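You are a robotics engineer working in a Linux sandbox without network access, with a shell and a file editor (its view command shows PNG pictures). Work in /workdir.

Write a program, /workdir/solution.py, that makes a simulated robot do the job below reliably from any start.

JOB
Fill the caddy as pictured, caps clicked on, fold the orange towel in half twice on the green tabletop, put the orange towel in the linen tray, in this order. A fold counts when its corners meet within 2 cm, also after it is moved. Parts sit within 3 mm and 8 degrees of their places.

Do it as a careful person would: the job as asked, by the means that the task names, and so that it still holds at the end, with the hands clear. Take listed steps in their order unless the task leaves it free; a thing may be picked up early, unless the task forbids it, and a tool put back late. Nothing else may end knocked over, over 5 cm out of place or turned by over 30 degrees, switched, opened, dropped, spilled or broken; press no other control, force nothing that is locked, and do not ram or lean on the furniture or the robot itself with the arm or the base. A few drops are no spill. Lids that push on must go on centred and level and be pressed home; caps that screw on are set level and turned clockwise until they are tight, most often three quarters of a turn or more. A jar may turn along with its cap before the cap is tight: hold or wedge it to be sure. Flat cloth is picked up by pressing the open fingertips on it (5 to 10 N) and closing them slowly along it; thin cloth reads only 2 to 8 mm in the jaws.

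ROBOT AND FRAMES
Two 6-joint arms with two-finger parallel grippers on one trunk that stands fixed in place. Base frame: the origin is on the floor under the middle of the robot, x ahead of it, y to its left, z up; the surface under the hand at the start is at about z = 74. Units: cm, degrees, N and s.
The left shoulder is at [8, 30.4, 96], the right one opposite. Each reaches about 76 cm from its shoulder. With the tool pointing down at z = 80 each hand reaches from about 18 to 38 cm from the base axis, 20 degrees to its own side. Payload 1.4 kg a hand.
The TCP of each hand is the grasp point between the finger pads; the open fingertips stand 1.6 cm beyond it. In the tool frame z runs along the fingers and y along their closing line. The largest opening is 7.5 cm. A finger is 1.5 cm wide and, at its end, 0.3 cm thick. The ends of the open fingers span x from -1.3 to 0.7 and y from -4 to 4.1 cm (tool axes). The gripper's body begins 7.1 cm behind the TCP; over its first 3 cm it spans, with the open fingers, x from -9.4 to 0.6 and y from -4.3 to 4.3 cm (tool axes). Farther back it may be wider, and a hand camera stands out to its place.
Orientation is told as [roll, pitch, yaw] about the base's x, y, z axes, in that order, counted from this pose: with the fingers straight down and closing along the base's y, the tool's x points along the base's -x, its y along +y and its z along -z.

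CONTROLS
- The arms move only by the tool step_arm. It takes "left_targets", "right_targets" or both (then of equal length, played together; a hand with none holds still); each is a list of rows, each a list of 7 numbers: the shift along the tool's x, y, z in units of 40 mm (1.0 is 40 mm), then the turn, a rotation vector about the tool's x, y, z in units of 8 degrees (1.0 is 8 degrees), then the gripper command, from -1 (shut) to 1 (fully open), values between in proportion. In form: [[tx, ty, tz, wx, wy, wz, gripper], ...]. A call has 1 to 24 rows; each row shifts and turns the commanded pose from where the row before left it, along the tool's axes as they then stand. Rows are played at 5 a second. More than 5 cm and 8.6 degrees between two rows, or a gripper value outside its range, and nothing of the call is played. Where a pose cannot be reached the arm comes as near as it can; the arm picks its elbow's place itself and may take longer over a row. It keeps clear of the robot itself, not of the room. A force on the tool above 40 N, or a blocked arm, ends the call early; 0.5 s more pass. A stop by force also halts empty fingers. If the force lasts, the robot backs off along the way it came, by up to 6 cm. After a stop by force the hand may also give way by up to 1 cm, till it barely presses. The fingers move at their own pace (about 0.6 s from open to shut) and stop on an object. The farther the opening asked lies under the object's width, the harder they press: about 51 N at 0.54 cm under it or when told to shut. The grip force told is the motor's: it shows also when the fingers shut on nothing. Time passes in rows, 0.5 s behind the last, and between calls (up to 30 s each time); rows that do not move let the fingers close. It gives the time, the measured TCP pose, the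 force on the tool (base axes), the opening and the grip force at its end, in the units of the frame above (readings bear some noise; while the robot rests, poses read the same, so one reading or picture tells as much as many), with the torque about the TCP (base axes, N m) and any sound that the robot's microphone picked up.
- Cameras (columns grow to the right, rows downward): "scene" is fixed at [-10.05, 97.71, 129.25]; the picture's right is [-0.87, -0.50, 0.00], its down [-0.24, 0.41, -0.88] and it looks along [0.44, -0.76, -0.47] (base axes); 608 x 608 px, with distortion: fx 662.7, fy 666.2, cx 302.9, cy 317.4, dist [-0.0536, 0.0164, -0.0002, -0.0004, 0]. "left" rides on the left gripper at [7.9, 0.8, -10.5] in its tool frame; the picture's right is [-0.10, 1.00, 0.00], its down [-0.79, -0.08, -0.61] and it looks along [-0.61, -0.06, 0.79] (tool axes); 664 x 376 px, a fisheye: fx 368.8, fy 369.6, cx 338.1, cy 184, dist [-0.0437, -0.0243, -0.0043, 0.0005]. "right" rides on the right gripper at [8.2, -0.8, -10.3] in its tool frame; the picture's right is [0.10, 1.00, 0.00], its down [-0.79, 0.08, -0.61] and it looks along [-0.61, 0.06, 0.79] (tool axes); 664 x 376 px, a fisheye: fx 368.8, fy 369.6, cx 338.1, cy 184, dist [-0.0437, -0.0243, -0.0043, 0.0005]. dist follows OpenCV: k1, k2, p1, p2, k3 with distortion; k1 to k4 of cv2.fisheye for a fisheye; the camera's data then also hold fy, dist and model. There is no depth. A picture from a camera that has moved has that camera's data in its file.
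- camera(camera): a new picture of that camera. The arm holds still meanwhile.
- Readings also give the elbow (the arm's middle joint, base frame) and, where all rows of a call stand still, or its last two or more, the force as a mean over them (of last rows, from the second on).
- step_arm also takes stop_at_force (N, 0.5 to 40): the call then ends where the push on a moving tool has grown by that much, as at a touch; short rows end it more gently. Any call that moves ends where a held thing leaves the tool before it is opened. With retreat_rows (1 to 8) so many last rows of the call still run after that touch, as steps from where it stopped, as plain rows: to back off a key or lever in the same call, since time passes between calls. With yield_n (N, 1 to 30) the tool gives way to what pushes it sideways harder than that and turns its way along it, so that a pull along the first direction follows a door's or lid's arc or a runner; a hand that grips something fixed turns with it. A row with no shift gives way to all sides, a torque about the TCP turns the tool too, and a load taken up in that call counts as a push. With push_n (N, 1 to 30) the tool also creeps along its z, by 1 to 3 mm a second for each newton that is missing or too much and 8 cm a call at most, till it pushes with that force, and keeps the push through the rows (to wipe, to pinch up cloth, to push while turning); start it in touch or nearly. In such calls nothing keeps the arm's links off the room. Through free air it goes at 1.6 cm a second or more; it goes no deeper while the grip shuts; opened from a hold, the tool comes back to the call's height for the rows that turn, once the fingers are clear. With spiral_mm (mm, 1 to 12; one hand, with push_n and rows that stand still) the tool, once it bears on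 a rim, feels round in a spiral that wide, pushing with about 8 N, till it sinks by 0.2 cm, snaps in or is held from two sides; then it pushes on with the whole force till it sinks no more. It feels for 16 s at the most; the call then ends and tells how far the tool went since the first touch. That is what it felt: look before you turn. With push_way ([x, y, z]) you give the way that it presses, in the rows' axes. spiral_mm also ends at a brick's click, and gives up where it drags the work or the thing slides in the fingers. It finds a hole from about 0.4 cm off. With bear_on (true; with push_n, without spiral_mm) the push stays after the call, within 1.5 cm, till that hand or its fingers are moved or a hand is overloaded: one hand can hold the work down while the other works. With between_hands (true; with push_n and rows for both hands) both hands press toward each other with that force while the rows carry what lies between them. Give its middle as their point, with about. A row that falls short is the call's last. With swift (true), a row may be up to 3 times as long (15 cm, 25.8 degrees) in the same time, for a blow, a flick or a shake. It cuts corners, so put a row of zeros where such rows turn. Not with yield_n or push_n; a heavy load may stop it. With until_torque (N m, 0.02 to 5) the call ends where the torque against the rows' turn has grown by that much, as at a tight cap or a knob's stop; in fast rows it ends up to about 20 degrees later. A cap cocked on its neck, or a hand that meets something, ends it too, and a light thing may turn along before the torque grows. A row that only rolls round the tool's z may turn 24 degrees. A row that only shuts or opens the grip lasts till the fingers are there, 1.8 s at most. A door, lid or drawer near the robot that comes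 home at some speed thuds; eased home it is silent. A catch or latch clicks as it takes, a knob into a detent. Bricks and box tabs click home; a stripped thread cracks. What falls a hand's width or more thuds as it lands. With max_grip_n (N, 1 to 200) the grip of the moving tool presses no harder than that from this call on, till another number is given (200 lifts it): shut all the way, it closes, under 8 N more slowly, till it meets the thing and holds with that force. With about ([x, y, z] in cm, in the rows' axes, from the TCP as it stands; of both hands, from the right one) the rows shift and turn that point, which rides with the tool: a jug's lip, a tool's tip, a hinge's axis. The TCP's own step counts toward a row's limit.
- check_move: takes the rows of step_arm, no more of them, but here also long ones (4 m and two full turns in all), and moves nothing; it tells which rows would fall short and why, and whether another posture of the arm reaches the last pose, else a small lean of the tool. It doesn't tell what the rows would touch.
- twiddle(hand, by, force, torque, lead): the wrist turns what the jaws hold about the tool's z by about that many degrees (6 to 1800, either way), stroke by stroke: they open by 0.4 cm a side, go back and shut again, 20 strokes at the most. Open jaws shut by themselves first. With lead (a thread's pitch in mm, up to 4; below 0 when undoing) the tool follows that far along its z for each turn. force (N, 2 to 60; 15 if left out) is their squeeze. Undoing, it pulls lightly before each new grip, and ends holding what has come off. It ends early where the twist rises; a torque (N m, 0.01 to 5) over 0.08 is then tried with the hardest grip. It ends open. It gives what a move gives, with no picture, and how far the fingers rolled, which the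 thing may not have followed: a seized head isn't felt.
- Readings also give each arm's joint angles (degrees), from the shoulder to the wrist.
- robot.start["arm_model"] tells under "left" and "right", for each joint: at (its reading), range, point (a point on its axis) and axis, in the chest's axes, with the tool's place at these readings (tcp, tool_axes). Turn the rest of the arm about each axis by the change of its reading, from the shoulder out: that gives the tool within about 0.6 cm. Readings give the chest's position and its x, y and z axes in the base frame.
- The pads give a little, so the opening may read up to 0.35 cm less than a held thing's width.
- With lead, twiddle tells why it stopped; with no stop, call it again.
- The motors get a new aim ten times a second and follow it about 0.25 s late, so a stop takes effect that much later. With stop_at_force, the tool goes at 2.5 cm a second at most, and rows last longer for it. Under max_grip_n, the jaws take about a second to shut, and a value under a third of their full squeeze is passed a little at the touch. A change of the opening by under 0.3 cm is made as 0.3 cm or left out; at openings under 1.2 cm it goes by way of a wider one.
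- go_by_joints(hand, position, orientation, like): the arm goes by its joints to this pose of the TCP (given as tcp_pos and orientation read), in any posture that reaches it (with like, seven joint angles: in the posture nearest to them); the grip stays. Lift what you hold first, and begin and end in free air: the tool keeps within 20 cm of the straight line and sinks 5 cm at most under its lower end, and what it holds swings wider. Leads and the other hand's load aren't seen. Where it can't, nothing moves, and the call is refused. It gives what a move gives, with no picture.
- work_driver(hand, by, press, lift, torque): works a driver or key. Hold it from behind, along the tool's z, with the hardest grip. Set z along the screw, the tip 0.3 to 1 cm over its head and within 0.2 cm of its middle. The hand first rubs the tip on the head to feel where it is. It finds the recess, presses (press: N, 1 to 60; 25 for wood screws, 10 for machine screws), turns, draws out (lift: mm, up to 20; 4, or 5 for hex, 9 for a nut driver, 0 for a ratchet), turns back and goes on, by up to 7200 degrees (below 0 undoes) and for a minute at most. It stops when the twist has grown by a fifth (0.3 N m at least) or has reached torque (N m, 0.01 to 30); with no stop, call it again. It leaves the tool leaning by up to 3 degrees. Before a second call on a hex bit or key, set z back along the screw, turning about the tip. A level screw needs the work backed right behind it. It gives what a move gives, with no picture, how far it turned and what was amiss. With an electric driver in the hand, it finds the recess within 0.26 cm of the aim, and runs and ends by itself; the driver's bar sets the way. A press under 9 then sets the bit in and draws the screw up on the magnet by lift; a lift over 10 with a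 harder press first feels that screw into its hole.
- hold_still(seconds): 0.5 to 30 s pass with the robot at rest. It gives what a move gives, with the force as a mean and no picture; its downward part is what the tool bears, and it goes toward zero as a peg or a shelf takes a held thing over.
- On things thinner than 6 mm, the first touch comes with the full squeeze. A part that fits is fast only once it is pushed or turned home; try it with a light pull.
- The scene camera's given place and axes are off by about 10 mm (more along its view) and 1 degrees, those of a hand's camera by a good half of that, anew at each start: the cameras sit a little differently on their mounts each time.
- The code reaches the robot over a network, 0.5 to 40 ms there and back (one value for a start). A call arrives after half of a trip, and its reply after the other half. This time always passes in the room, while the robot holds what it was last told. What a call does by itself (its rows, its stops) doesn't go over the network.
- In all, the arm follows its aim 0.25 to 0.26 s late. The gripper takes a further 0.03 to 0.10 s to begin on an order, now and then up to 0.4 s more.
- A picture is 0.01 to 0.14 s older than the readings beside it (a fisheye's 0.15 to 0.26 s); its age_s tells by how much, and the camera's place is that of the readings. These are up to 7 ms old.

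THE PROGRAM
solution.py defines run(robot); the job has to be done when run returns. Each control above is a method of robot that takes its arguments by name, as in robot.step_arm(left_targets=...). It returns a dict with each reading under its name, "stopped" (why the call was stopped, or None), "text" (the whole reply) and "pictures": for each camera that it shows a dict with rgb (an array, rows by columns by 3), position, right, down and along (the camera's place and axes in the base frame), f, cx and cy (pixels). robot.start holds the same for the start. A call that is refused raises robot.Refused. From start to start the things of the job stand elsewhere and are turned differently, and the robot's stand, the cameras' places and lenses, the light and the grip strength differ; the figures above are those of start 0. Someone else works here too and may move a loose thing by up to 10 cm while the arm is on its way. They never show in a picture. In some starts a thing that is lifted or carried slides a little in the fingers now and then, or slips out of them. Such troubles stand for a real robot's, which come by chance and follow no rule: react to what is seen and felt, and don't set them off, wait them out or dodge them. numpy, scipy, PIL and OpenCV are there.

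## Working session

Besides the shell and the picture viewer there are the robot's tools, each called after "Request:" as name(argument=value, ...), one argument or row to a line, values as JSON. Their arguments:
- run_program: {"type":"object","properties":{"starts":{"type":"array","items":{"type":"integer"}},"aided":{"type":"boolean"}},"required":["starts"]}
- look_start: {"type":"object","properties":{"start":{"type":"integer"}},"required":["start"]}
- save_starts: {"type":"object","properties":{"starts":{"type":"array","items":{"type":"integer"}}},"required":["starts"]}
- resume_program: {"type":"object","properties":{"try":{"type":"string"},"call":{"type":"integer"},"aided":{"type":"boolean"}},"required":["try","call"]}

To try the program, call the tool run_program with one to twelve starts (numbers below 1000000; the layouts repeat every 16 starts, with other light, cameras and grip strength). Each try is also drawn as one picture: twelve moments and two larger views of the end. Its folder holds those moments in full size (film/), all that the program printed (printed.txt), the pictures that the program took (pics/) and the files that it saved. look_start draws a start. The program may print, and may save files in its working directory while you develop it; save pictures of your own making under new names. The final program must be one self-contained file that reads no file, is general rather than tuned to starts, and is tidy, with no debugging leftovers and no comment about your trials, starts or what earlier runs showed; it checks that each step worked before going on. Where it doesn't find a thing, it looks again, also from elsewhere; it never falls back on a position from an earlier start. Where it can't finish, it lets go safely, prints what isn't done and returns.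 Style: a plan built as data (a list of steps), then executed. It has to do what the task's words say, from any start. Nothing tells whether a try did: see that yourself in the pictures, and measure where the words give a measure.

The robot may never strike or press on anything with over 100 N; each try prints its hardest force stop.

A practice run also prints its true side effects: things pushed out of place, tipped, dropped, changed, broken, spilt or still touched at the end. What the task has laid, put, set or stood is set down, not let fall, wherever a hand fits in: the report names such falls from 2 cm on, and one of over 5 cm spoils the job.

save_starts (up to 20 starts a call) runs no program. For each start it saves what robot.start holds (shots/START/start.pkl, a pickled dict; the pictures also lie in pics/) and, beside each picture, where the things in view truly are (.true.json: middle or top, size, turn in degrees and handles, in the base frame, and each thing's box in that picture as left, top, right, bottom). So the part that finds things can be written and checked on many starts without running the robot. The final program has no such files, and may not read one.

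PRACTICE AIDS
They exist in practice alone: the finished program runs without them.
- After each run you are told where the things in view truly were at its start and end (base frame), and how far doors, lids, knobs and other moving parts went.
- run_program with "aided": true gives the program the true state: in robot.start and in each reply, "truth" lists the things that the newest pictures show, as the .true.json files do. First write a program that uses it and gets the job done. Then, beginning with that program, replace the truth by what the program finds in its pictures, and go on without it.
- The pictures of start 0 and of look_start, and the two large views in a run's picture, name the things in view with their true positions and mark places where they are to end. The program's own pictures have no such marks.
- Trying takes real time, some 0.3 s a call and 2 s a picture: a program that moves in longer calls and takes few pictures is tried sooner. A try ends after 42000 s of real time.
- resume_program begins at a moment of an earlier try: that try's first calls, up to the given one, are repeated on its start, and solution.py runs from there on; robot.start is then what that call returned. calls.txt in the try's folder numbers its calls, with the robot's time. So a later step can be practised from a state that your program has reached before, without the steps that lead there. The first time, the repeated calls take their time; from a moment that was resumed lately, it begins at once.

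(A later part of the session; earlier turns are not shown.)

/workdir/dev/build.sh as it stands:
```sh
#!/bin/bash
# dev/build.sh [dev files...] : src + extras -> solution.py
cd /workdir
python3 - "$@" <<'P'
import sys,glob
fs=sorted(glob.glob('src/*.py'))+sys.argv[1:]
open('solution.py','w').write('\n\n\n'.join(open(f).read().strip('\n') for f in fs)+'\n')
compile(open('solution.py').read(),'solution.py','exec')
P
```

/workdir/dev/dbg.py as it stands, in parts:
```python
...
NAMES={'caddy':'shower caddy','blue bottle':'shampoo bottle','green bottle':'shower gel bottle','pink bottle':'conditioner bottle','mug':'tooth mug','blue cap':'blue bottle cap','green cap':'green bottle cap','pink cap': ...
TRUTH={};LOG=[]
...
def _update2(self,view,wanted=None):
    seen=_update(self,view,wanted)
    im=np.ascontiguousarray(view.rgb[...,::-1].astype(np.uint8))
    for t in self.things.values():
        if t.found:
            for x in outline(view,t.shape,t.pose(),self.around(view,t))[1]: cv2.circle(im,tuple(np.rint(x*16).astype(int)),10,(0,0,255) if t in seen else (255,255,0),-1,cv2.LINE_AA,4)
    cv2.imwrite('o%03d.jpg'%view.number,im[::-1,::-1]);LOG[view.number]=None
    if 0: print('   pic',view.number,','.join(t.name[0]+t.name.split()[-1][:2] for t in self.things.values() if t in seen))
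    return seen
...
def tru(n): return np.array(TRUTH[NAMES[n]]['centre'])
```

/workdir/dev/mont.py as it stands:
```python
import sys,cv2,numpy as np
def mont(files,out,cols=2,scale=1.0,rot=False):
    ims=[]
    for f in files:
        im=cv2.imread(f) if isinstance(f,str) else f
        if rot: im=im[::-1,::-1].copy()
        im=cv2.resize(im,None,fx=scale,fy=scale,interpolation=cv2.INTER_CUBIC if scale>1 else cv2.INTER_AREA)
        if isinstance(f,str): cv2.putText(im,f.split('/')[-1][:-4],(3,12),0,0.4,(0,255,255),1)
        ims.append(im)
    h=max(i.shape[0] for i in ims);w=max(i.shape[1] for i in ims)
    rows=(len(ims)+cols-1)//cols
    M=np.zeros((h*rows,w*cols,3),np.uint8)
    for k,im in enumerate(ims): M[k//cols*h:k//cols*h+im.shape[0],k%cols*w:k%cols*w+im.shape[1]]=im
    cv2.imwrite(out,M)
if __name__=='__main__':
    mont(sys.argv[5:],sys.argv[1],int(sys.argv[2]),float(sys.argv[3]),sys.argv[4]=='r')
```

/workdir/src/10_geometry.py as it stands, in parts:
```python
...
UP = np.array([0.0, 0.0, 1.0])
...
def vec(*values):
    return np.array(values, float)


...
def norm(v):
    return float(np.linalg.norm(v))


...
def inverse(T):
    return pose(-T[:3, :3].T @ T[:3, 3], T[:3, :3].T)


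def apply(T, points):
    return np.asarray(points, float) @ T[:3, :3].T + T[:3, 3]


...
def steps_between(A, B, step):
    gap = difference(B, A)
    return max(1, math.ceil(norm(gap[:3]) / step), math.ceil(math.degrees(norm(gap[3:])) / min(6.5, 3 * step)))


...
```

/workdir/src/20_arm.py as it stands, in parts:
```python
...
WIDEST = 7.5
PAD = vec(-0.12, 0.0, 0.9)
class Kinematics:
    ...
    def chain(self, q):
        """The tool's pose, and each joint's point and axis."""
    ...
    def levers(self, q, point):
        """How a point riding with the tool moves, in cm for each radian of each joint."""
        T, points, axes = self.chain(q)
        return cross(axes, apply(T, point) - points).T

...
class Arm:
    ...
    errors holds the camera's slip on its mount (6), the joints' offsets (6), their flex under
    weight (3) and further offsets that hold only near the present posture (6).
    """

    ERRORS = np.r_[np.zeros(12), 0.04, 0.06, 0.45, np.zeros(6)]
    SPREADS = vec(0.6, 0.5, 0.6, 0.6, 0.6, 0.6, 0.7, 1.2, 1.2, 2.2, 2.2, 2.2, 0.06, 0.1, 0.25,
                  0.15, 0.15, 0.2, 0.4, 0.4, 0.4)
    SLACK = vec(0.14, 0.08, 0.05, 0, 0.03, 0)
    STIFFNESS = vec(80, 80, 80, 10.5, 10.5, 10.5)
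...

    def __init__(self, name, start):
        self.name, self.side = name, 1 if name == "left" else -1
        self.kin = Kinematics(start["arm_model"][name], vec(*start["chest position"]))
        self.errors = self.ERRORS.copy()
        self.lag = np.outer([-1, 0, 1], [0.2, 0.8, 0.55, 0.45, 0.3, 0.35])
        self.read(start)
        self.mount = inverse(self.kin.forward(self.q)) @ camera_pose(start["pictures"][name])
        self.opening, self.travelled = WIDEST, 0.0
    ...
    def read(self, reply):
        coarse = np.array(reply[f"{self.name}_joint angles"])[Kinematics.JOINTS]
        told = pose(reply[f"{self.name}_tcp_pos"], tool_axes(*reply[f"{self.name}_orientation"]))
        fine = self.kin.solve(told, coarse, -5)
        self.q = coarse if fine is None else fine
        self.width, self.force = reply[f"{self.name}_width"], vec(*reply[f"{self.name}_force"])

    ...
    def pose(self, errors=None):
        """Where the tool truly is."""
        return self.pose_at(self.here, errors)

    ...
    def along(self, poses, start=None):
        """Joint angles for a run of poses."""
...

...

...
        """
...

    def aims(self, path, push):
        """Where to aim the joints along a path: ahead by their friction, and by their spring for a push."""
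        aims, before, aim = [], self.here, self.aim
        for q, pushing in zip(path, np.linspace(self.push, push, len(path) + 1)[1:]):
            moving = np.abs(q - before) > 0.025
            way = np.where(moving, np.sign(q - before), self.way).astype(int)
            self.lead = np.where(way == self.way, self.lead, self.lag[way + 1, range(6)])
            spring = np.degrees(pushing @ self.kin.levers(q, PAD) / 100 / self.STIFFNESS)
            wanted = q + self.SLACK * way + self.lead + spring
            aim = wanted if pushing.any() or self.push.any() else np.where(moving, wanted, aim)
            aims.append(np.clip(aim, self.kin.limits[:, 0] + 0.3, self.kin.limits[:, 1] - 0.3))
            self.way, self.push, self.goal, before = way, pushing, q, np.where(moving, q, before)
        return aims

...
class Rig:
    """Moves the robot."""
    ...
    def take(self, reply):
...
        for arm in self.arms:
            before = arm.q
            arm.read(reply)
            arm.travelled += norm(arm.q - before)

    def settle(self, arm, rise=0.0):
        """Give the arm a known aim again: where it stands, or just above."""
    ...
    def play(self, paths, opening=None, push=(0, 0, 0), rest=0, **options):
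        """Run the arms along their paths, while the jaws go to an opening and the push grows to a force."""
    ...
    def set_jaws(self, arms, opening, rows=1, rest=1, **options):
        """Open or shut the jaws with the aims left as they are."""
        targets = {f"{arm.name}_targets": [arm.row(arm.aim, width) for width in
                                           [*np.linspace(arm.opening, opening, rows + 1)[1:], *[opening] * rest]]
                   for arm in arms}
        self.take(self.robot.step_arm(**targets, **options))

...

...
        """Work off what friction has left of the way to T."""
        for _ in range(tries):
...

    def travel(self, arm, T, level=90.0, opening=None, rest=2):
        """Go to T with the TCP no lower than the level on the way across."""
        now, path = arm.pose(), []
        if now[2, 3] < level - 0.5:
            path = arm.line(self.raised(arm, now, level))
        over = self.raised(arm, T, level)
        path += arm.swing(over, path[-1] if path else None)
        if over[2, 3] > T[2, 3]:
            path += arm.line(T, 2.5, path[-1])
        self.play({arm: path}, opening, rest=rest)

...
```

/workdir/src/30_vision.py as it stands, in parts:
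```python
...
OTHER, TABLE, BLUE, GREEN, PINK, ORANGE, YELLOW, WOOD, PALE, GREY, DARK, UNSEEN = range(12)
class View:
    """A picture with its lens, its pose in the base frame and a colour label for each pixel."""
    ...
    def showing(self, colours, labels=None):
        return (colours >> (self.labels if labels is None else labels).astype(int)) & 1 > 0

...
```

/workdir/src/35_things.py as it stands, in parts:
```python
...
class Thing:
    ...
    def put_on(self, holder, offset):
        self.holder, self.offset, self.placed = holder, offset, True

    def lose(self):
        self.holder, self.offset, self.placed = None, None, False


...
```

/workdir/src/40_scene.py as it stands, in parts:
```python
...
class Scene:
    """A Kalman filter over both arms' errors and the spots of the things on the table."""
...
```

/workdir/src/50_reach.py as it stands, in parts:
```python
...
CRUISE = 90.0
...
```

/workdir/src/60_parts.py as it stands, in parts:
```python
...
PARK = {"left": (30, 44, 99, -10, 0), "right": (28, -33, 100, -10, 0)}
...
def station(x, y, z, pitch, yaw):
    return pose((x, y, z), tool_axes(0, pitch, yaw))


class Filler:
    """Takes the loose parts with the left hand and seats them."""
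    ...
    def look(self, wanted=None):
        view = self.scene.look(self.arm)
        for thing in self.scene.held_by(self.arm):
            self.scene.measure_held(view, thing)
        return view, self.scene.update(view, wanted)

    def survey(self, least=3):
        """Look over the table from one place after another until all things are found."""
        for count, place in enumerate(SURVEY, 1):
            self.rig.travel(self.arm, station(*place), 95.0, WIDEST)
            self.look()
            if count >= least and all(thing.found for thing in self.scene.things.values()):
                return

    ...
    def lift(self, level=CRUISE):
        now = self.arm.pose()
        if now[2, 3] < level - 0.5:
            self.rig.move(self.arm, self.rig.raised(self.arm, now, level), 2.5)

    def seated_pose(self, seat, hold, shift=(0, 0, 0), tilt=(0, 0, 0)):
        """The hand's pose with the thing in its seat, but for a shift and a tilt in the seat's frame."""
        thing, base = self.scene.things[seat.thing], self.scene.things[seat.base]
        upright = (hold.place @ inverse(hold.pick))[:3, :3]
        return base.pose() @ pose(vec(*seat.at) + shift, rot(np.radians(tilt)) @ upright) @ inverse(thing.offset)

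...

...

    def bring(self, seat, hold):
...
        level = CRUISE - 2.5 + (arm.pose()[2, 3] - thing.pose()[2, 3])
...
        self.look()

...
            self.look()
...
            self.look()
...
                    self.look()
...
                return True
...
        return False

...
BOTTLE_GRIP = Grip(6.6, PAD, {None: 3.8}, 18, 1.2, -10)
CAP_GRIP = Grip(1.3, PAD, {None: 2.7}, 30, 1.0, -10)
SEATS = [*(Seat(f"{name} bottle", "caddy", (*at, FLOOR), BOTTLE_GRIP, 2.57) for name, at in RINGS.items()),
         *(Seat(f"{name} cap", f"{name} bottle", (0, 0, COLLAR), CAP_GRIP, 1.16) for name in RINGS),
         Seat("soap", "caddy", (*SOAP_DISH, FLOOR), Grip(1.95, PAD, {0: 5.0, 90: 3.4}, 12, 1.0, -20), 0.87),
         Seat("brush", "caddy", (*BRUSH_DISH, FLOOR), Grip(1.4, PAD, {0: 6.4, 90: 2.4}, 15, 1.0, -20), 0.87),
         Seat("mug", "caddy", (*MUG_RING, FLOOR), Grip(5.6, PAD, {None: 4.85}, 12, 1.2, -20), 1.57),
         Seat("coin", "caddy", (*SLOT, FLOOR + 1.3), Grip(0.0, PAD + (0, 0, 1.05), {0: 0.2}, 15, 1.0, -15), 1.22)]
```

```bash
cd /workdir && python3 - <<'E'
s=open('src/20_arm.py').read()
a=s.index('    def trimmed(self');b=s.index('    def aims(self')
s=s[:a]+'''    def creep(self, T, point, step):
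        """A short path that brings a point of the tool to its place at T.

        A joint that turns back jumps, so none does for a small gain: the tool leans a little instead.
        """
        start, goal = self.here, self.along([T])[0]
        need = goal - start
        held = (need * self.way < 0) & (np.abs(need) < self.WORTH_TURNING)
        low, high = np.where(held & (self.way > 0), -1e-4, -60.0), np.where(held & (self.way < 0), 1e-4, 60.0)
        _, _, axes = self.kin.chain(goal)
        J = np.vstack([self.kin.levers(goal, point) * [[1], [1], [0.6]], 3.0 * axes.T])
        change = lsq_linear(J, J @ need, (low, high)).x
        change[(change * self.way < 0) & (np.abs(change) < 0.12)] = 0
        count = steps_between(self.pose(), T, step)
        return [start + change * (i + 1) / count for i in range(count)]

'''+s[b:]
s=s.replace('''    STIFFNESS = vec(80, 80, 80, 10.5, 10.5, 10.5)
''','''    STIFFNESS = vec(80, 80, 80, 10.5, 10.5, 10.5)
    WORTH_TURNING = vec(0.5, 1.3, 0.9, 0.5, 0.12, 1.5)
''')
a=s.index('    def trim(self');b=s.index('    def travel(self')
s=s[:a]+'''    def creep(self, arm, T, point=PAD, step=0.4, **options):
        self.play({arm: arm.creep(T, point, step)}, **options)

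    def trim(self, arm, T, point=PAD, within=0.1, tries=2):
        """Work off what friction has left of the way to T."""
        for _ in range(tries):
            if norm((apply(T, point) - apply(arm.pose(), point)) * (1, 1, 0.4)) > within:
                self.creep(arm, T, point)

'''+s[b:]
s=s.replace('''        self.heard += str(reply.get("sound") or "")
''','''        self.heard += " ".join(str(value) for key, value in reply.items() if "sound" in key)
''')
open('src/20_arm.py','w').write(s)

s=open('src/60_parts.py').read()
a=s.index('    def bring(self');b=s.index('BOTTLE_GRIP =')
s=s[:a]+'''    def foot(self, seat):
        """Where the thing is, from its seat."""
        things = self.scene.things
        return apply(inverse(things[seat.base].pose()), things[seat.thing].pose()[:3, 3]) - seat.at

    def lower(self, seat, hold, aside, height, step=0.4, **options):
        target = self.seated_pose(seat, hold, (*aside, height))
        self.rig.creep(self.arm, target, self.scene.things[seat.thing].offset[:3, 3], step, **options)

    def bring(self, seat, hold):
        """Carry the thing to above its seat."""
        arm, thing = self.arm, self.scene.things[seat.thing]
        level = CRUISE - 2.5 + (arm.pose()[2, 3] - thing.pose()[2, 3])
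        self.rig.travel(arm, self.seated_pose(seat, hold, (0, 0, seat.depth + 3.2)), max(level, CRUISE))
        self.look()

    def insert(self, seat, hold):
        """Lower the thing into its seat. Where it meets the rim, lift it, look again and try a little aside."""
        probe = max(-0.25, seat.depth - 1.3)
        for aside in PECKS:
            self.lower(seat, hold, aside, seat.depth + 1.0, 0.7, rest=2)
            self.look()
            a = self.foot(seat)
            self.lower(seat, hold, aside, seat.depth + 0.4)
            b = self.foot(seat)
            self.lower(seat, hold, aside, probe, 0.3, rest=2)
            c = self.foot(seat)
            self.look()
            print("  peck", aside, a, b, c, "seen", self.foot(seat), self.arm.force)
            if self.foot(seat)[2] < seat.depth - 0.45:
                if self.foot(seat)[2] > 0.3:
                    self.lower(seat, hold, self.foot(seat)[:2], -0.1, rest=2)
                    self.look()
                    print("  down", self.foot(seat))
                return True
            self.lower(seat, hold, aside, seat.depth + 1.8, 0.8)
        return False

    def press(self, seat, hold, force):
        self.rig.heard = ""
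        for push in (5, 12, 20, force, 0):
            self.rig.play({self.arm: [self.arm.goal] * 3}, push=-push * UP, rest=2)
            print("  press", push, self.foot(seat), self.arm.force, self.rig.heard)
        self.look()
        print("  pressed", self.foot(seat))

    def release(self, seat, hold):
        rig, scene, arm = self.rig, self.scene, self.arm
        thing, base = scene.things[seat.thing], scene.things[seat.base]
        rig.set_jaws([arm], min(WIDEST, hold.width + 0.6), rest=3)
        thing.put_on(base, pose(seat.at))
        self.lift(arm.pose()[2, 3] + 5)
        self.lift()


PECKS = [(0, 0), (0.25, 0), (-0.25, 0), (0, 0.2), (0, -0.2), (0.45, 0), (-0.45, 0)]
'''+s[b:]
open('src/60_parts.py','w').write(s)
E
cat > dev/e11.py <<'E'
def run(robot):
    rig=Rig(robot);sc=Scene(rig);F=Filler(rig,sc);arm=rig.left
    for a in rig.arms: rig.settle(a)
    rig.travel(rig.right,station(*PARK['right']),95)
    F.survey()
    for seat in SEATS:
        print(seat.thing)
        try:
            for k in range(3):
                hold=F.take(seat,[])
                if hold: break
            if not hold: continue
            th=sc.things[seat.thing];F.bring(seat,hold)
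            if 'cap' in seat.thing:
                F.lower(seat,hold,(0,0),seat.depth+1,.7,rest=2);F.look();F.lower(seat,hold,(0,0),seat.depth+.4);print('  above',F.foot(seat));F.lower(seat,hold,(0,0),0,.3,rest=2);F.look();print('  on',F.foot(seat));F.press(seat,hold,28)
            else: F.insert(seat,hold)
            F.release(seat,hold);F.look()
            print('  TRUE rel',tru(seat.thing)-tru(seat.base),TRUTH[NAMES[seat.thing]].get('tilt'),'caddy',tru('caddy'))
        except Trouble as e: print('TROUBLE',e);rig.set_jaws([arm],5);sc.things[seat.thing].lose();F.lift()
E
sed -i "s/    print('   pic'/    if 0: print('   pic'/" dev/dbg.py; dev/build.sh dev/dbg.py dev/e11.py
```

```text
(no output)
```

Request:
run_program(
  starts=[24],
  aided=true,
)

```text
start 24: the program ran to its end; ended at 380 s after 302 calls; force stops 0; side effects: none; picture: runs/013_start24/film.png
truly, at the start (base frame, cm): shampoo bottle middle [34.7, 7.1, 79.1], turned 124.0 degrees; shower gel bottle middle [23.1, 17.8, 79.1], turned 126.0 degrees; conditioner bottle middle [34.0, 28.6, 79.1], turned 167.0 degrees; tooth mug middle [28.6, 46.9, 77.5], turned 149.0 degrees; guest soap middle [29.9, 36.2, 75.1], turned -139.0 degrees; small nail brush middle [41.4, 33.9, 75.2], turned 108.0 degrees; shower coin middle [43.0, 13.2, 75.8], turned -114.0 degrees; blue bottle cap middle [43.4, 49.7, 75.0], turned 146.0 degrees; green bottle cap middle [37.1, 50.9, 75.0], turned -157.0 degrees; pink bottle cap middle [32.0, 15.8, 75.0], turned 144.0 degrees; orange towel middle [51.4, -10.7, 76.1], its own corners [[47.9, -6.0, 74.2], [62.2, -13.9, 74.3], [58.1, -21.9, 75.0], [38.0, -2.1, 74.3]], 25% lying open; green tabletop top [57.0, -6.0, 74.0], turned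 90.0 degrees; kit basket top [49.3, -39.5, 74.4], turned -96.0 degrees; token holder middle [43.2, 13.1, 74.7], turned -114.0 degrees; shower caddy middle [55.0, 31.5, 75.7], turned -90.0 degrees
truly, at the end (base frame, cm): shampoo bottle middle [58.3, 38.7, 79.9], turned 153.0 degrees; shower gel bottle middle [23.0, 17.9, 79.1], turned 126.0 degrees; conditioner bottle middle [58.3, 26.3, 79.9], turned 172.0 degrees; tooth mug middle [52.0, 39.3, 78.3], turned 170.0 degrees; guest soap middle [51.6, 33.2, 76.3], turned -88.0 degrees; small nail brush middle [51.8, 26.4, 76.1], turned 90.0 degrees; shower coin middle [58.2, 21.8, 76.1], turned -89.0 degrees; blue bottle cap middle [58.3, 38.7, 84.9], turned 118.0 degrees; green bottle cap middle [23.0, 17.9, 84.1], turned 174.0 degrees; pink bottle cap middle [58.3, 26.3, 84.9], turned -175.0 degrees; orange towel middle [51.4, -10.7, 76.1], its own corners [[47.9, -6.0, 74.2], [62.2, -13.9, 74.3], [58.1, -21.9, 75.0], [38.0, -2.1, 74.3]], 25% lying open; green tabletop top [57.0, -6.0, 74.0], turned 90.0 degrees; kit basket top [49.3, -39.5, 74.4], turned -96.0 degrees; shower caddy middle [55.0, 31.5, 75.7], turned -90.0 degrees; token holder middle [43.2, 13.2, 74.7], turned -113.0 degrees; leaflet middle [77.0, 32.1, 87.3], turned -86.0 degrees
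.0 (np.float64(1.3805456750903766), np.float64(0.40325112271974417)) [  0.05 -19.7  -48.72]
  peck (0, 0) [ 0.04 -0.01  1.9 ] [ 0.01 -0.03  1.22] [0.9  0.25 1.  ] seen [0.99 0.3  1.09] [-3.5 -0.7  4.8]
  peck (0.25, 0) [ 0.25 -0.09  1.97] [0.47 0.15 1.58] [0.95 0.06 0.86] seen [ 1.01 -0.04  0.9 ] [-1.9  0.6  5.1]
  peck (-0.25, 0) [-0.34  0.01  1.78] [-0.31  0.07  1.38] [0.61 0.06 0.87] seen [0.65 0.07 0.9 ] [-3.5  0.8  4.3]
  peck (0, 0.2) [-0.1   0.1   1.85] [0.08 0.17 1.5 ] [1.1  0.42 1.31] seen [1.16 0.43 1.37] [-6.2 -1.5  7.3]
  peck (0, -0.2) [0.36 0.05 2.49] [-0.21 -0.33  1.24] [ 0.16 -0.27  0.9 ] seen [ 0.17 -0.31  0.92] [-6.9 -0.3  6.6]
  peck (0.45, 0) [ 0.26 -0.11  1.87] [0.6  0.02 1.54] [1.91 0.17 1.44] seen [2.   0.17 1.41] [-7.1 -1.   5.7]
  peck (-0.45, 0) [-0.52  0.02  2.08] [-0.51  0.03  1.25] [0.12 0.27 0.81] seen [0.2  0.29 0.89] [-6.9 -1.6  5. ]
  TRUE rel [-3.4  1.7  0.7] 17 caddy [55.  31.5 75.7]
brush
  took brush 6.33 6.4 (np.float64(5.729393786608173), np.float64(0.1580616740088132)) [  0.   -20.76  17.54]
  peck (0, 0) [-0.02 -0.02  1.76] [ 0.04 -0.03  1.42] [ 0.11 -0.03  0.48] seen [ 0.06 -0.    0.46] [-0.9 -0.5  5.2]
  peck (0.25, 0) [ 0.1  -0.07  2.09] [ 0.07 -0.05  0.99] [ 0.01 -0.03  0.48] seen [-0.   -0.02  0.49] [-1.1  0.3  6.3]
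  peck (-0.25, 0) [-0.26  0.03  1.77] [-0.26  0.01  1.4 ] [-0.04 -0.02  0.46] seen [-0.   -0.04  0.49] [-4.1  1.1  6.1]
  peck (0, 0.2) [0.39 0.02 2.25] [0.11 0.17 1.08] [0.18 0.33 0.9 ] seen [0.19 0.28 0.93] [ 2.5 -0.2  7.5]
  peck (0, -0.2) [-0.35 -0.14  1.9 ] [ 0.06 -0.11  1.13] [ 0.09 -0.19  0.86] seen [ 0.14 -0.13  0.89] [-5.9  1.7  5.5]
  peck (0.45, 0) [ 0.41 -0.18  1.98] [ 0.4  -0.05  1.18] [ 0.56 -0.02  0.96] seen [ 0.56 -0.01  0.98] [0.8 0.1 8.5]
  peck (-0.45, 0) [-0.35 -0.06  2.03] [-0.48 -0.02  1.35] [-0.36  0.01  0.69] seen [-0.43 -0.02  0.78] [0.  0.  7.9]
  TRUE rel [-3.2 -5.1  0.4] 0 caddy [55.  31.5 75.7]
mug
  took mug 4.84 4.85 (np.float64(1.4774592934248227), np.float64(1.4862972221387336)) [ -0.34 -20.01 -10.97]
  peck (0, 0) [ 0.01 -0.05  2.5 ] [-0.1   0.02  2.11] [-0.1   0.05  0.07] seen [-0.03  0.07  0.12] [0.1 0.  2.2]
  TRUE rel [-3.   7.8  2.6] 0 caddy [55.  31.5 75.7]
coin
  took coin 0.2 0.2 (np.float64(5.515757439281783), np.float64(1.346707732618172)) [  0.09 -14.83 -23.99]
  peck (0, 0) [ 0.02 -0.05  2.3 ] [-0.07 -0.03  1.49] [ 0.26 -0.08  0.41] seen [ 0.26 -0.08  0.41] [-1.6 -0.3  2.8]
  down [ 0.62 -0.07  0.33]
  TRUE rel [ 3.2 -9.7  0.4] 70 caddy [55.  31.5 75.7]
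```

```bash
cd /workdir && sed 's/np.float64//g' runs/013_start24/printed.txt | sed '/^soap/q'; ls runs/013_start24/o*.jpg | wc -l; cd runs/013_start24; python3 ../../dev/mont.py ../../v/a.png 3 0.75 n o0{09,10,11,12,13,14,15,16,17,18,19,20}.jpg
```

```text
blue bottle
  took blue bottle 3.66 3.8 ((3.9933796891151956), (3.132146870064507)) [ -0.89 -15.24 -17.91]
  peck (0, 0) [-0.38 -0.15  3.53] [-0.36 -0.07  2.39] [-0.06  0.13  1.58] seen [0.19 0.04 1.85] [ 2.   0.  -0.1]
  down [0.19 0.08 0.09]
  TRUE rel [3.3 7.2 4.2] 0 caddy [55.  31.5 75.7]
green bottle
pink bottle
  took pink bottle 3.64 3.8 ((3.9933796891151965), (3.132146870064507)) [ -0.19 -14.71  -5.06]
  peck (0, 0) [-0.29 -0.    3.3 ] [ 0.05 -0.    2.36] [ 0.09 -0.01  2.26] seen [-0.15 -0.03  2.38] [ 8.7 -0.6  4. ]
  peck (0.25, 0) [-0.03  0.05  3.47] [-0.13 -0.02  2.91] [0.2  0.01 1.38] seen [0.21 0.04 1.43] [3.5 0.3 0.1]
  down [0.38 0.05 0.17]
  TRUE rel [ 3.3 -5.2  4.2] 0 caddy [55.  31.5 75.7]
blue cap
  took blue cap 2.58 2.7 ((2.2191301891355506), (6.836077038382375)) [  0.48 -20.24  39.78]
  above [0.05 0.   1.61]
  on [ 0.05 -0.01  0.24]
  press 5 [-0.01  0.02 -0.07] [ 0.4 -0.4  8.2] 
  press 12 [-0.16  0.01 -0.24] [-3.5 -1.6 11.1] 
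  press 20 [-0.34 -0.   -0.63] [ 3.   0.8 19. ] 
  press 28 [-0.62 -0.06 -1.  ] [ 1.9  0.8 22.3] 
  press 0 [ 0.01 -0.01 -0.03] [-1.4 -0.5 -2. ] 
  pressed [ 0.07 -0.03  0.02]
  TRUE rel [0. 0. 5.] 0 caddy [55.  31.5 75.7]
green cap
  took green cap 2.6 2.7 ((3.4360914691367594), (1.3421746389123879)) [ 0.18 -9.92 20.18]
  above [-0.09 -0.08  1.53]
  on [ 0.   -0.07  0.05]
  press 5 [-0.21  0.    0.01] [ 3.  -2.2  4.1] 
  press 12 [-0.01  0.06 -0.1 ] [-1.4  1.7 10.5] 
  press 20 [-0.12  0.04 -0.22] [ 2.2 -1.4 14.8] 
  press 28 [-0.31  0.2  -0.53] [ 0.  0. 21.] 
  press 0 [-0.02  0.05 -0.06] [ 1.4  0.9 -3.3] 
  pressed [ 0.04 -0.   -0.04]
  TRUE rel [0. 0. 5.] 0 caddy [55.  31.5 75.7]
pink cap
  took pink cap 2.6 2.7 ((1.9385066377933384), (6.836077038382375)) [ -0.33 -19.98 -41.03]
  above [-0.01  0.04  1.3 ]
  on [ 0.11 -0.08  0.31]
  press 5 [ 0.03 -0.   -0.09] [10.6 -1.   5.6] 
  press 12 [-0.13 -0.02 -0.29] [-4.6  0.  10.7] 
  press 20 [-0.35 -0.02 -0.68] [-2.7 -0.8 16.9] 
  press 28 [-0.63 -0.   -1.06] [-2.5  0.6 21.2] 
  press 0 [ 0.03 -0.02 -0.14] [ 1.8 -0.9 -1.2] 
  pressed [ 0.08 -0.03 -0.1 ]
  TRUE rel [0. 0. 5.] 0 caddy [55.  31.5 75.7]
soap
110
```

View /workdir/v/a.png

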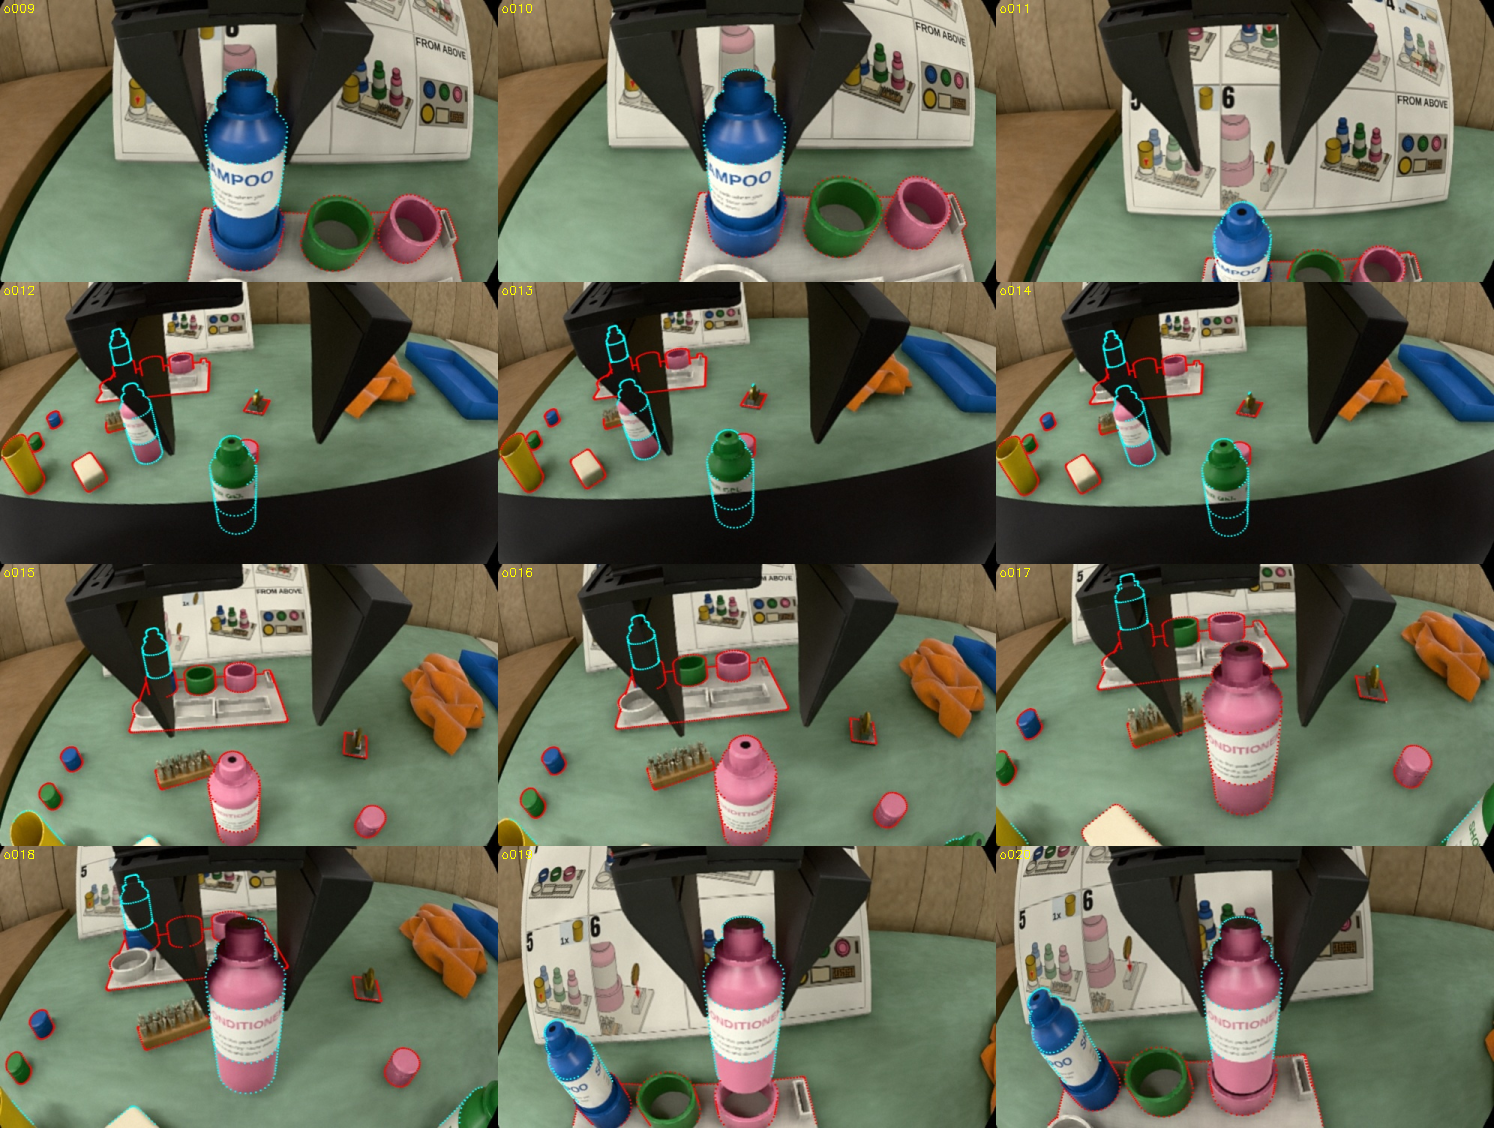

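```bash
cd /workdir/runs/013_start24; grep -i -n "click\|sound\|thud" calls.txt | head -5 | cut -c1-300; sed -n '100,103p' calls.txt | cut -c1-200; grep -A2 '^soap' printed.txt | head -3 | cut -c1-200; python3 - <<'E'
import cv2,sys
sys.path.insert(0,'/workdir/dev');from mont import mont
ims=[]
for i in (53,54,55,56,57,58,70,75,76,77,107,108):
    im=cv2.imread('o%03d.jpg'%i)[130:376,170:500].copy();cv2.putText(im,str(i),(3,12),0,.4,(0,255,255));ims.append(im)
mont(ims,'/workdir/v/a.png',3,1.5)
E
```

```text
100 136.9 s camera
101 140.2 s step_arm
102 141.8 s step_arm
103 141.8 s camera
soap
  took soap 4.97 5.0 (np.float64(1.3805456750903766), np.float64(0.40325112271974417)) [  0.05 -19.7  -48.72]
  peck (0, 0) [ 0.04 -0.01  1.9 ] [ 0.01 -0.03  1.22] [0.9  0.25 1.  ] seen [0.99 0.3  1.09] [-3.5 -0.7  4.8]
```

View /workdir/v/a.png

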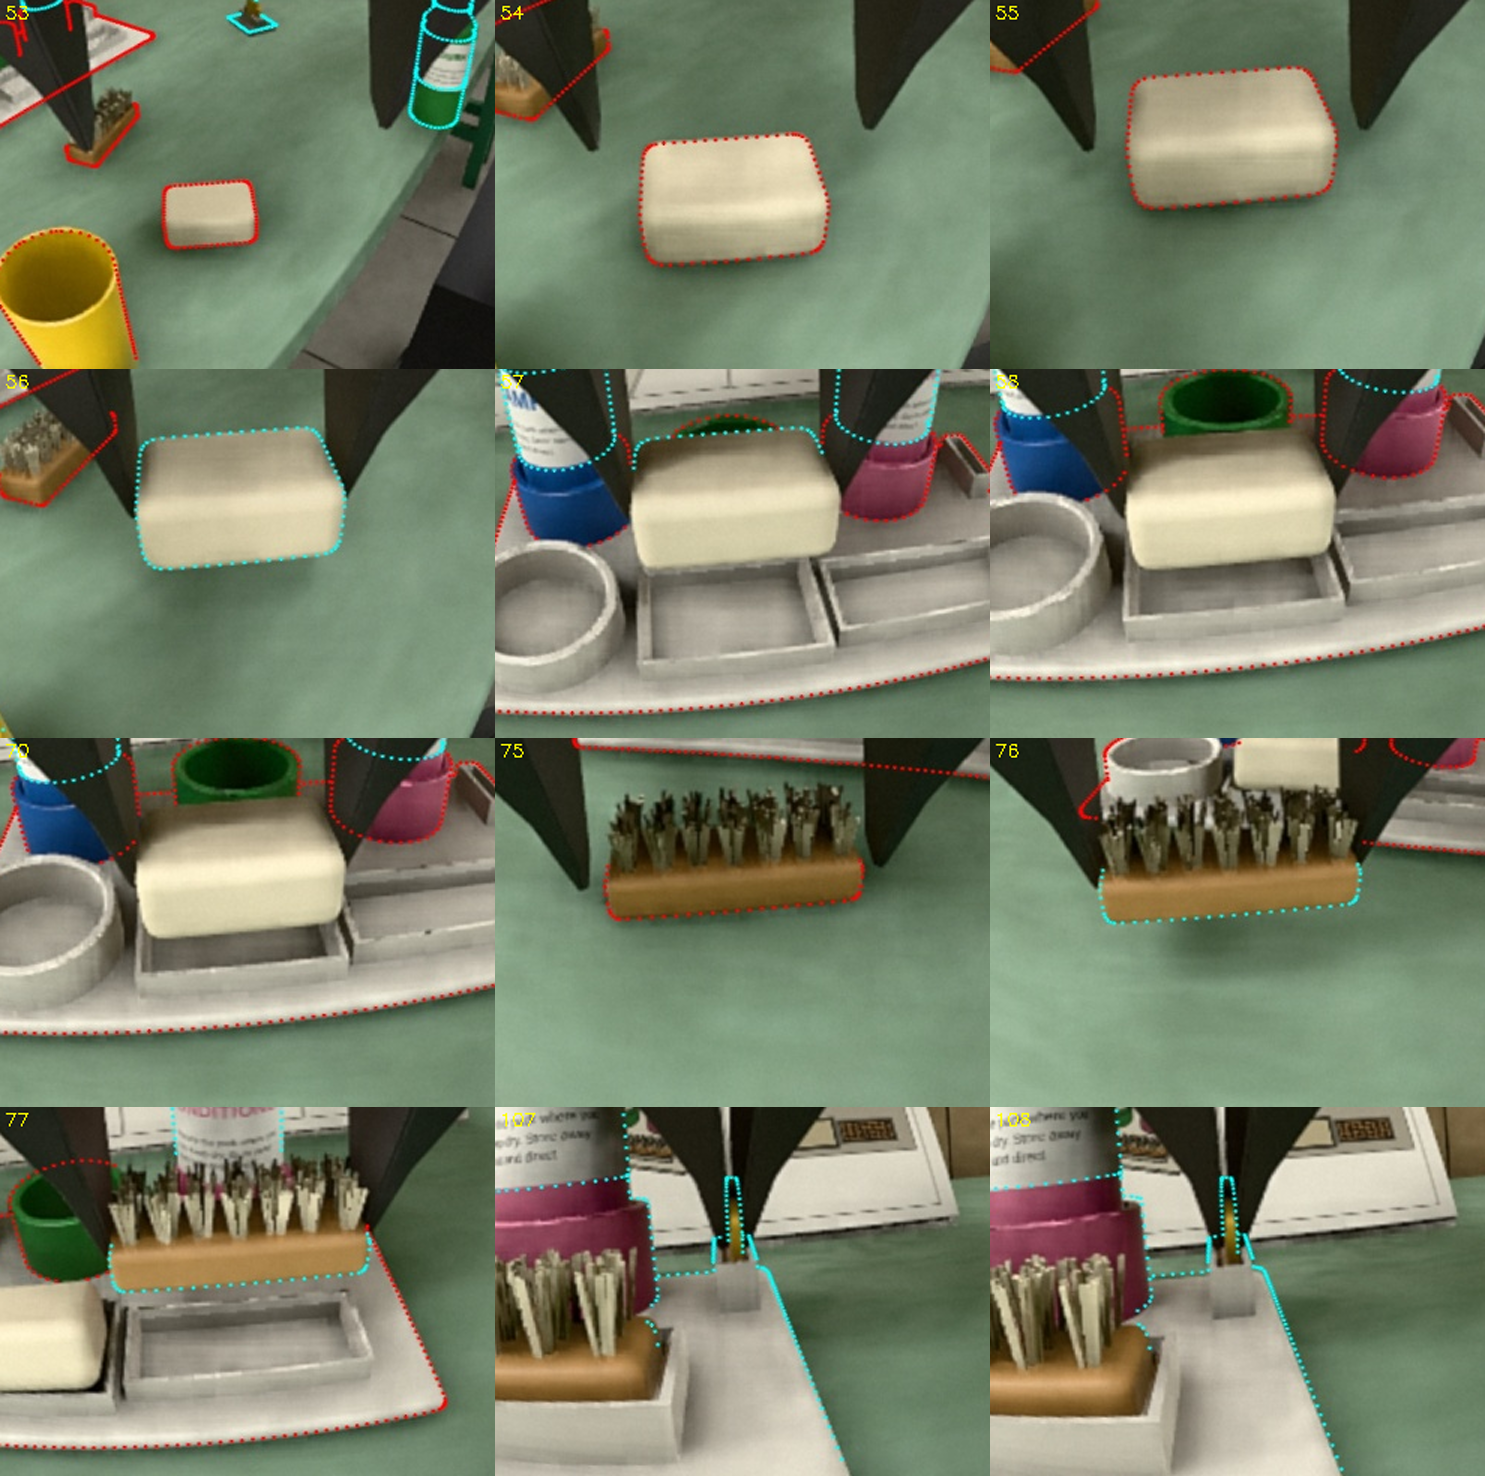

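```bash
cd /workdir/runs/013_start24; ls pics | sed -n '1,6p;170,176p'; ls film; python3 - <<'E'
import cv2,sys,glob
sys.path.insert(0,'/workdir/dev');from mont import mont
ims=[]
for i in (58,59,71,72):
    im=cv2.imread('o%03d.jpg'%i);cv2.putText(im,str(i),(3,12),0,.4,(0,255,255));ims.append(im)
mont(ims,'/workdir/v/a.png',2,1.1)
E
```

```text
000_left.json
000_left.png
000_right.json
000_right.png
000_scene.json
000_scene.png
259_left.png
262_left.json
262_left.png
265_left.json
265_left.png
268_left.json
268_left.png
00_0s.png
01_26s.png
02_43s.png
03_71s.png
04_99s.png
05_119s.png
06_148s.png
07_177s.png
08_221s.png
09_274s.png
10_320s.png
11_380s.png
```

View /workdir/v/a.png

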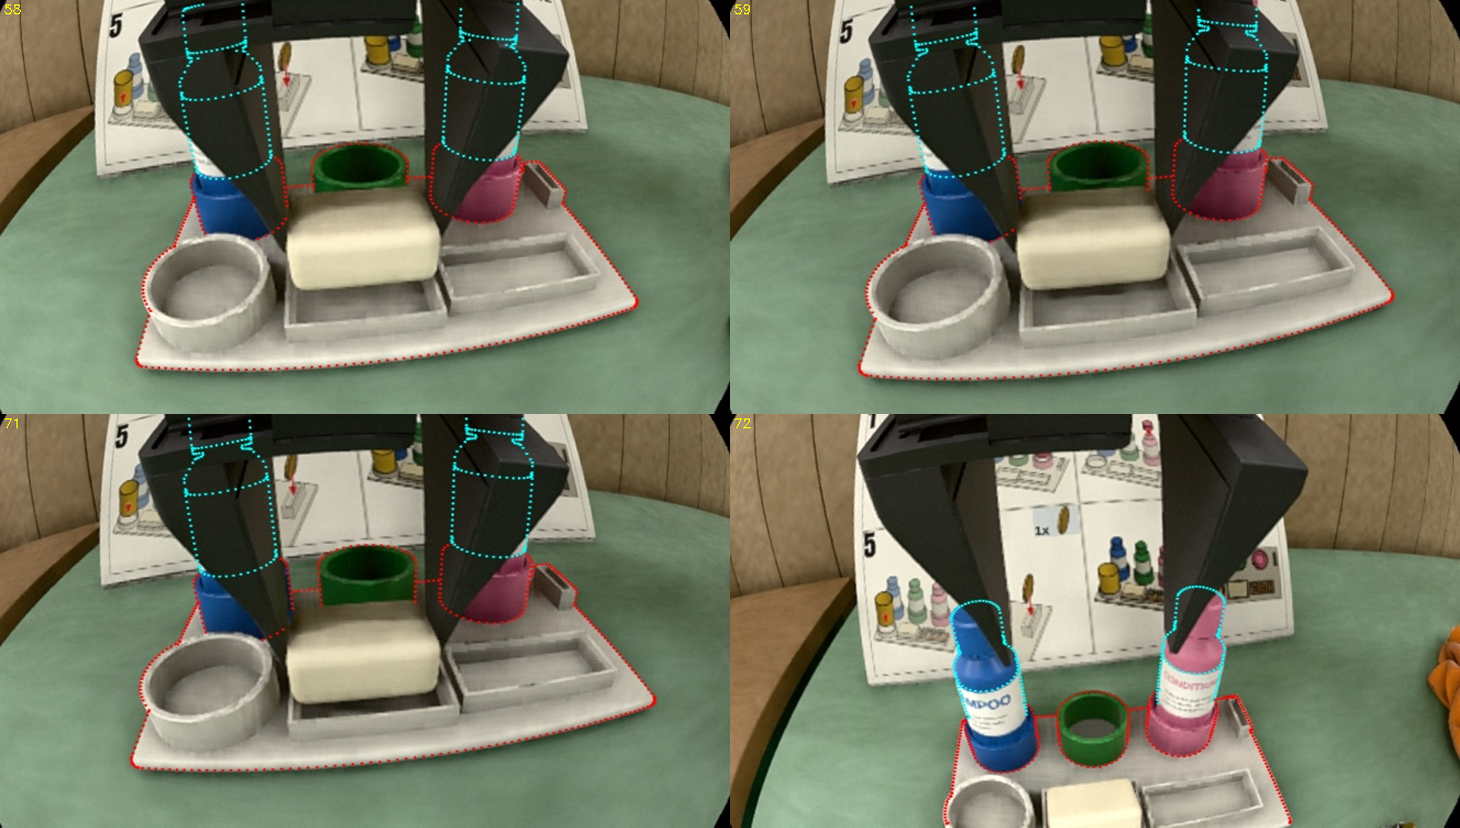

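```bash
cd /workdir
cat > dev/b4.py <<'E'
exec(open('dev/vt.py').read())
import json
def stats(v,m):
    level=np.log(cv2.GaussianBlur(v.rgb,(0,0),.7)+8);m=m&v.showing(1<<PALE|1<<GREY)
    if m.sum()<60: return None
    return np.percentile(v.blue[m],[10,50,90]),np.median(v.bright[m]),(v.rgb[m].max(1)>250).mean()
for i in range(16):
    s=pickle.load(open(f'shots/{i}/start.pkl','rb'));o=[]
    for h in ('left',):
        v=View(s['pictures'][h]);tr=json.load(open(glob.glob(f'shots/{i}/pics/*{h}.true.json')[0]))
        for t in tr['things']:
            if t['name'] in('guest soap','shower caddy'):
                k=[k for k in t if 'box' in k][0];l,tp,r,b=map(int,t[k]);m=np.zeros(v.labels.shape,bool);m[max(tp,0):b,max(l,0):r]=1
                x=stats(v,m)
                if x: o.append('%s %s br%.2f clip%.2f'%(t['name'][-5:],x[0],x[1],x[2]))
    print(i,' | '.join(sorted(o)))
E
python3 dev/b4.py
```

```text
0  soap [-0.    0.06  0.07] br0.40 clip0.00 | caddy [0.09 0.11 0.12] br0.23 clip0.00
1  soap [0.08 0.11 0.16] br0.16 clip0.00 | caddy [0.09 0.12 0.13] br0.19 clip0.00
2  soap [-0.02  0.02  0.03] br0.34 clip0.74 | caddy [0.08 0.11 0.13] br0.25 clip0.29
3  soap [-0.03  0.04  0.04] br0.50 clip0.07 | caddy [0.09 0.11 0.12] br0.18 clip0.00
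4  soap [-0.05  0.    0.02] br0.35 clip0.00 | caddy [0.06 0.12 0.13] br0.22 clip0.00
5  soap [-0.02  0.04  0.04] br0.56 clip0.61
6  soap [-0.05  0.05  0.07] br0.47 clip0.50 | caddy [0.07 0.11 0.12] br0.19 clip0.00
7  soap [-0.05  0.02  0.03] br0.42 clip0.62 | caddy [0.07 0.11 0.12] br0.23 clip0.05
8  soap [-0.06  0.01  0.04] br0.23 clip0.40 | caddy [0.07 0.1  0.11] br0.15 clip0.09
9  soap [-0.11  0.02  0.03] br0.43 clip0.00 | caddy [0.07 0.1  0.11] br0.18 clip0.00
10  soap [-0.03 -0.    0.02] br-0.05 clip0.00 | caddy [0.02 0.07 0.13] br-0.18 clip0.00
11  soap [-0.05  0.03  0.04] br0.48 clip0.00 | caddy [0.09 0.11 0.13] br0.23 clip0.00
12  soap [-0.08  0.05  0.06] br0.52 clip0.00 | caddy [0.08 0.13 0.14] br0.25 clip0.00
13  soap [-0.01  0.03  0.03] br0.48 clip0.00 | caddy [0.08 0.11 0.12] br0.20 clip0.00
14  soap [0.09 0.14 0.15] br0.35 clip0.00 | caddy [0.09 0.14 0.16] br0.24 clip0.00
15  soap [-0.02  0.01  0.02] br0.37 clip0.00 | caddy [0.08 0.11 0.13] br0.16 clip0.00
```

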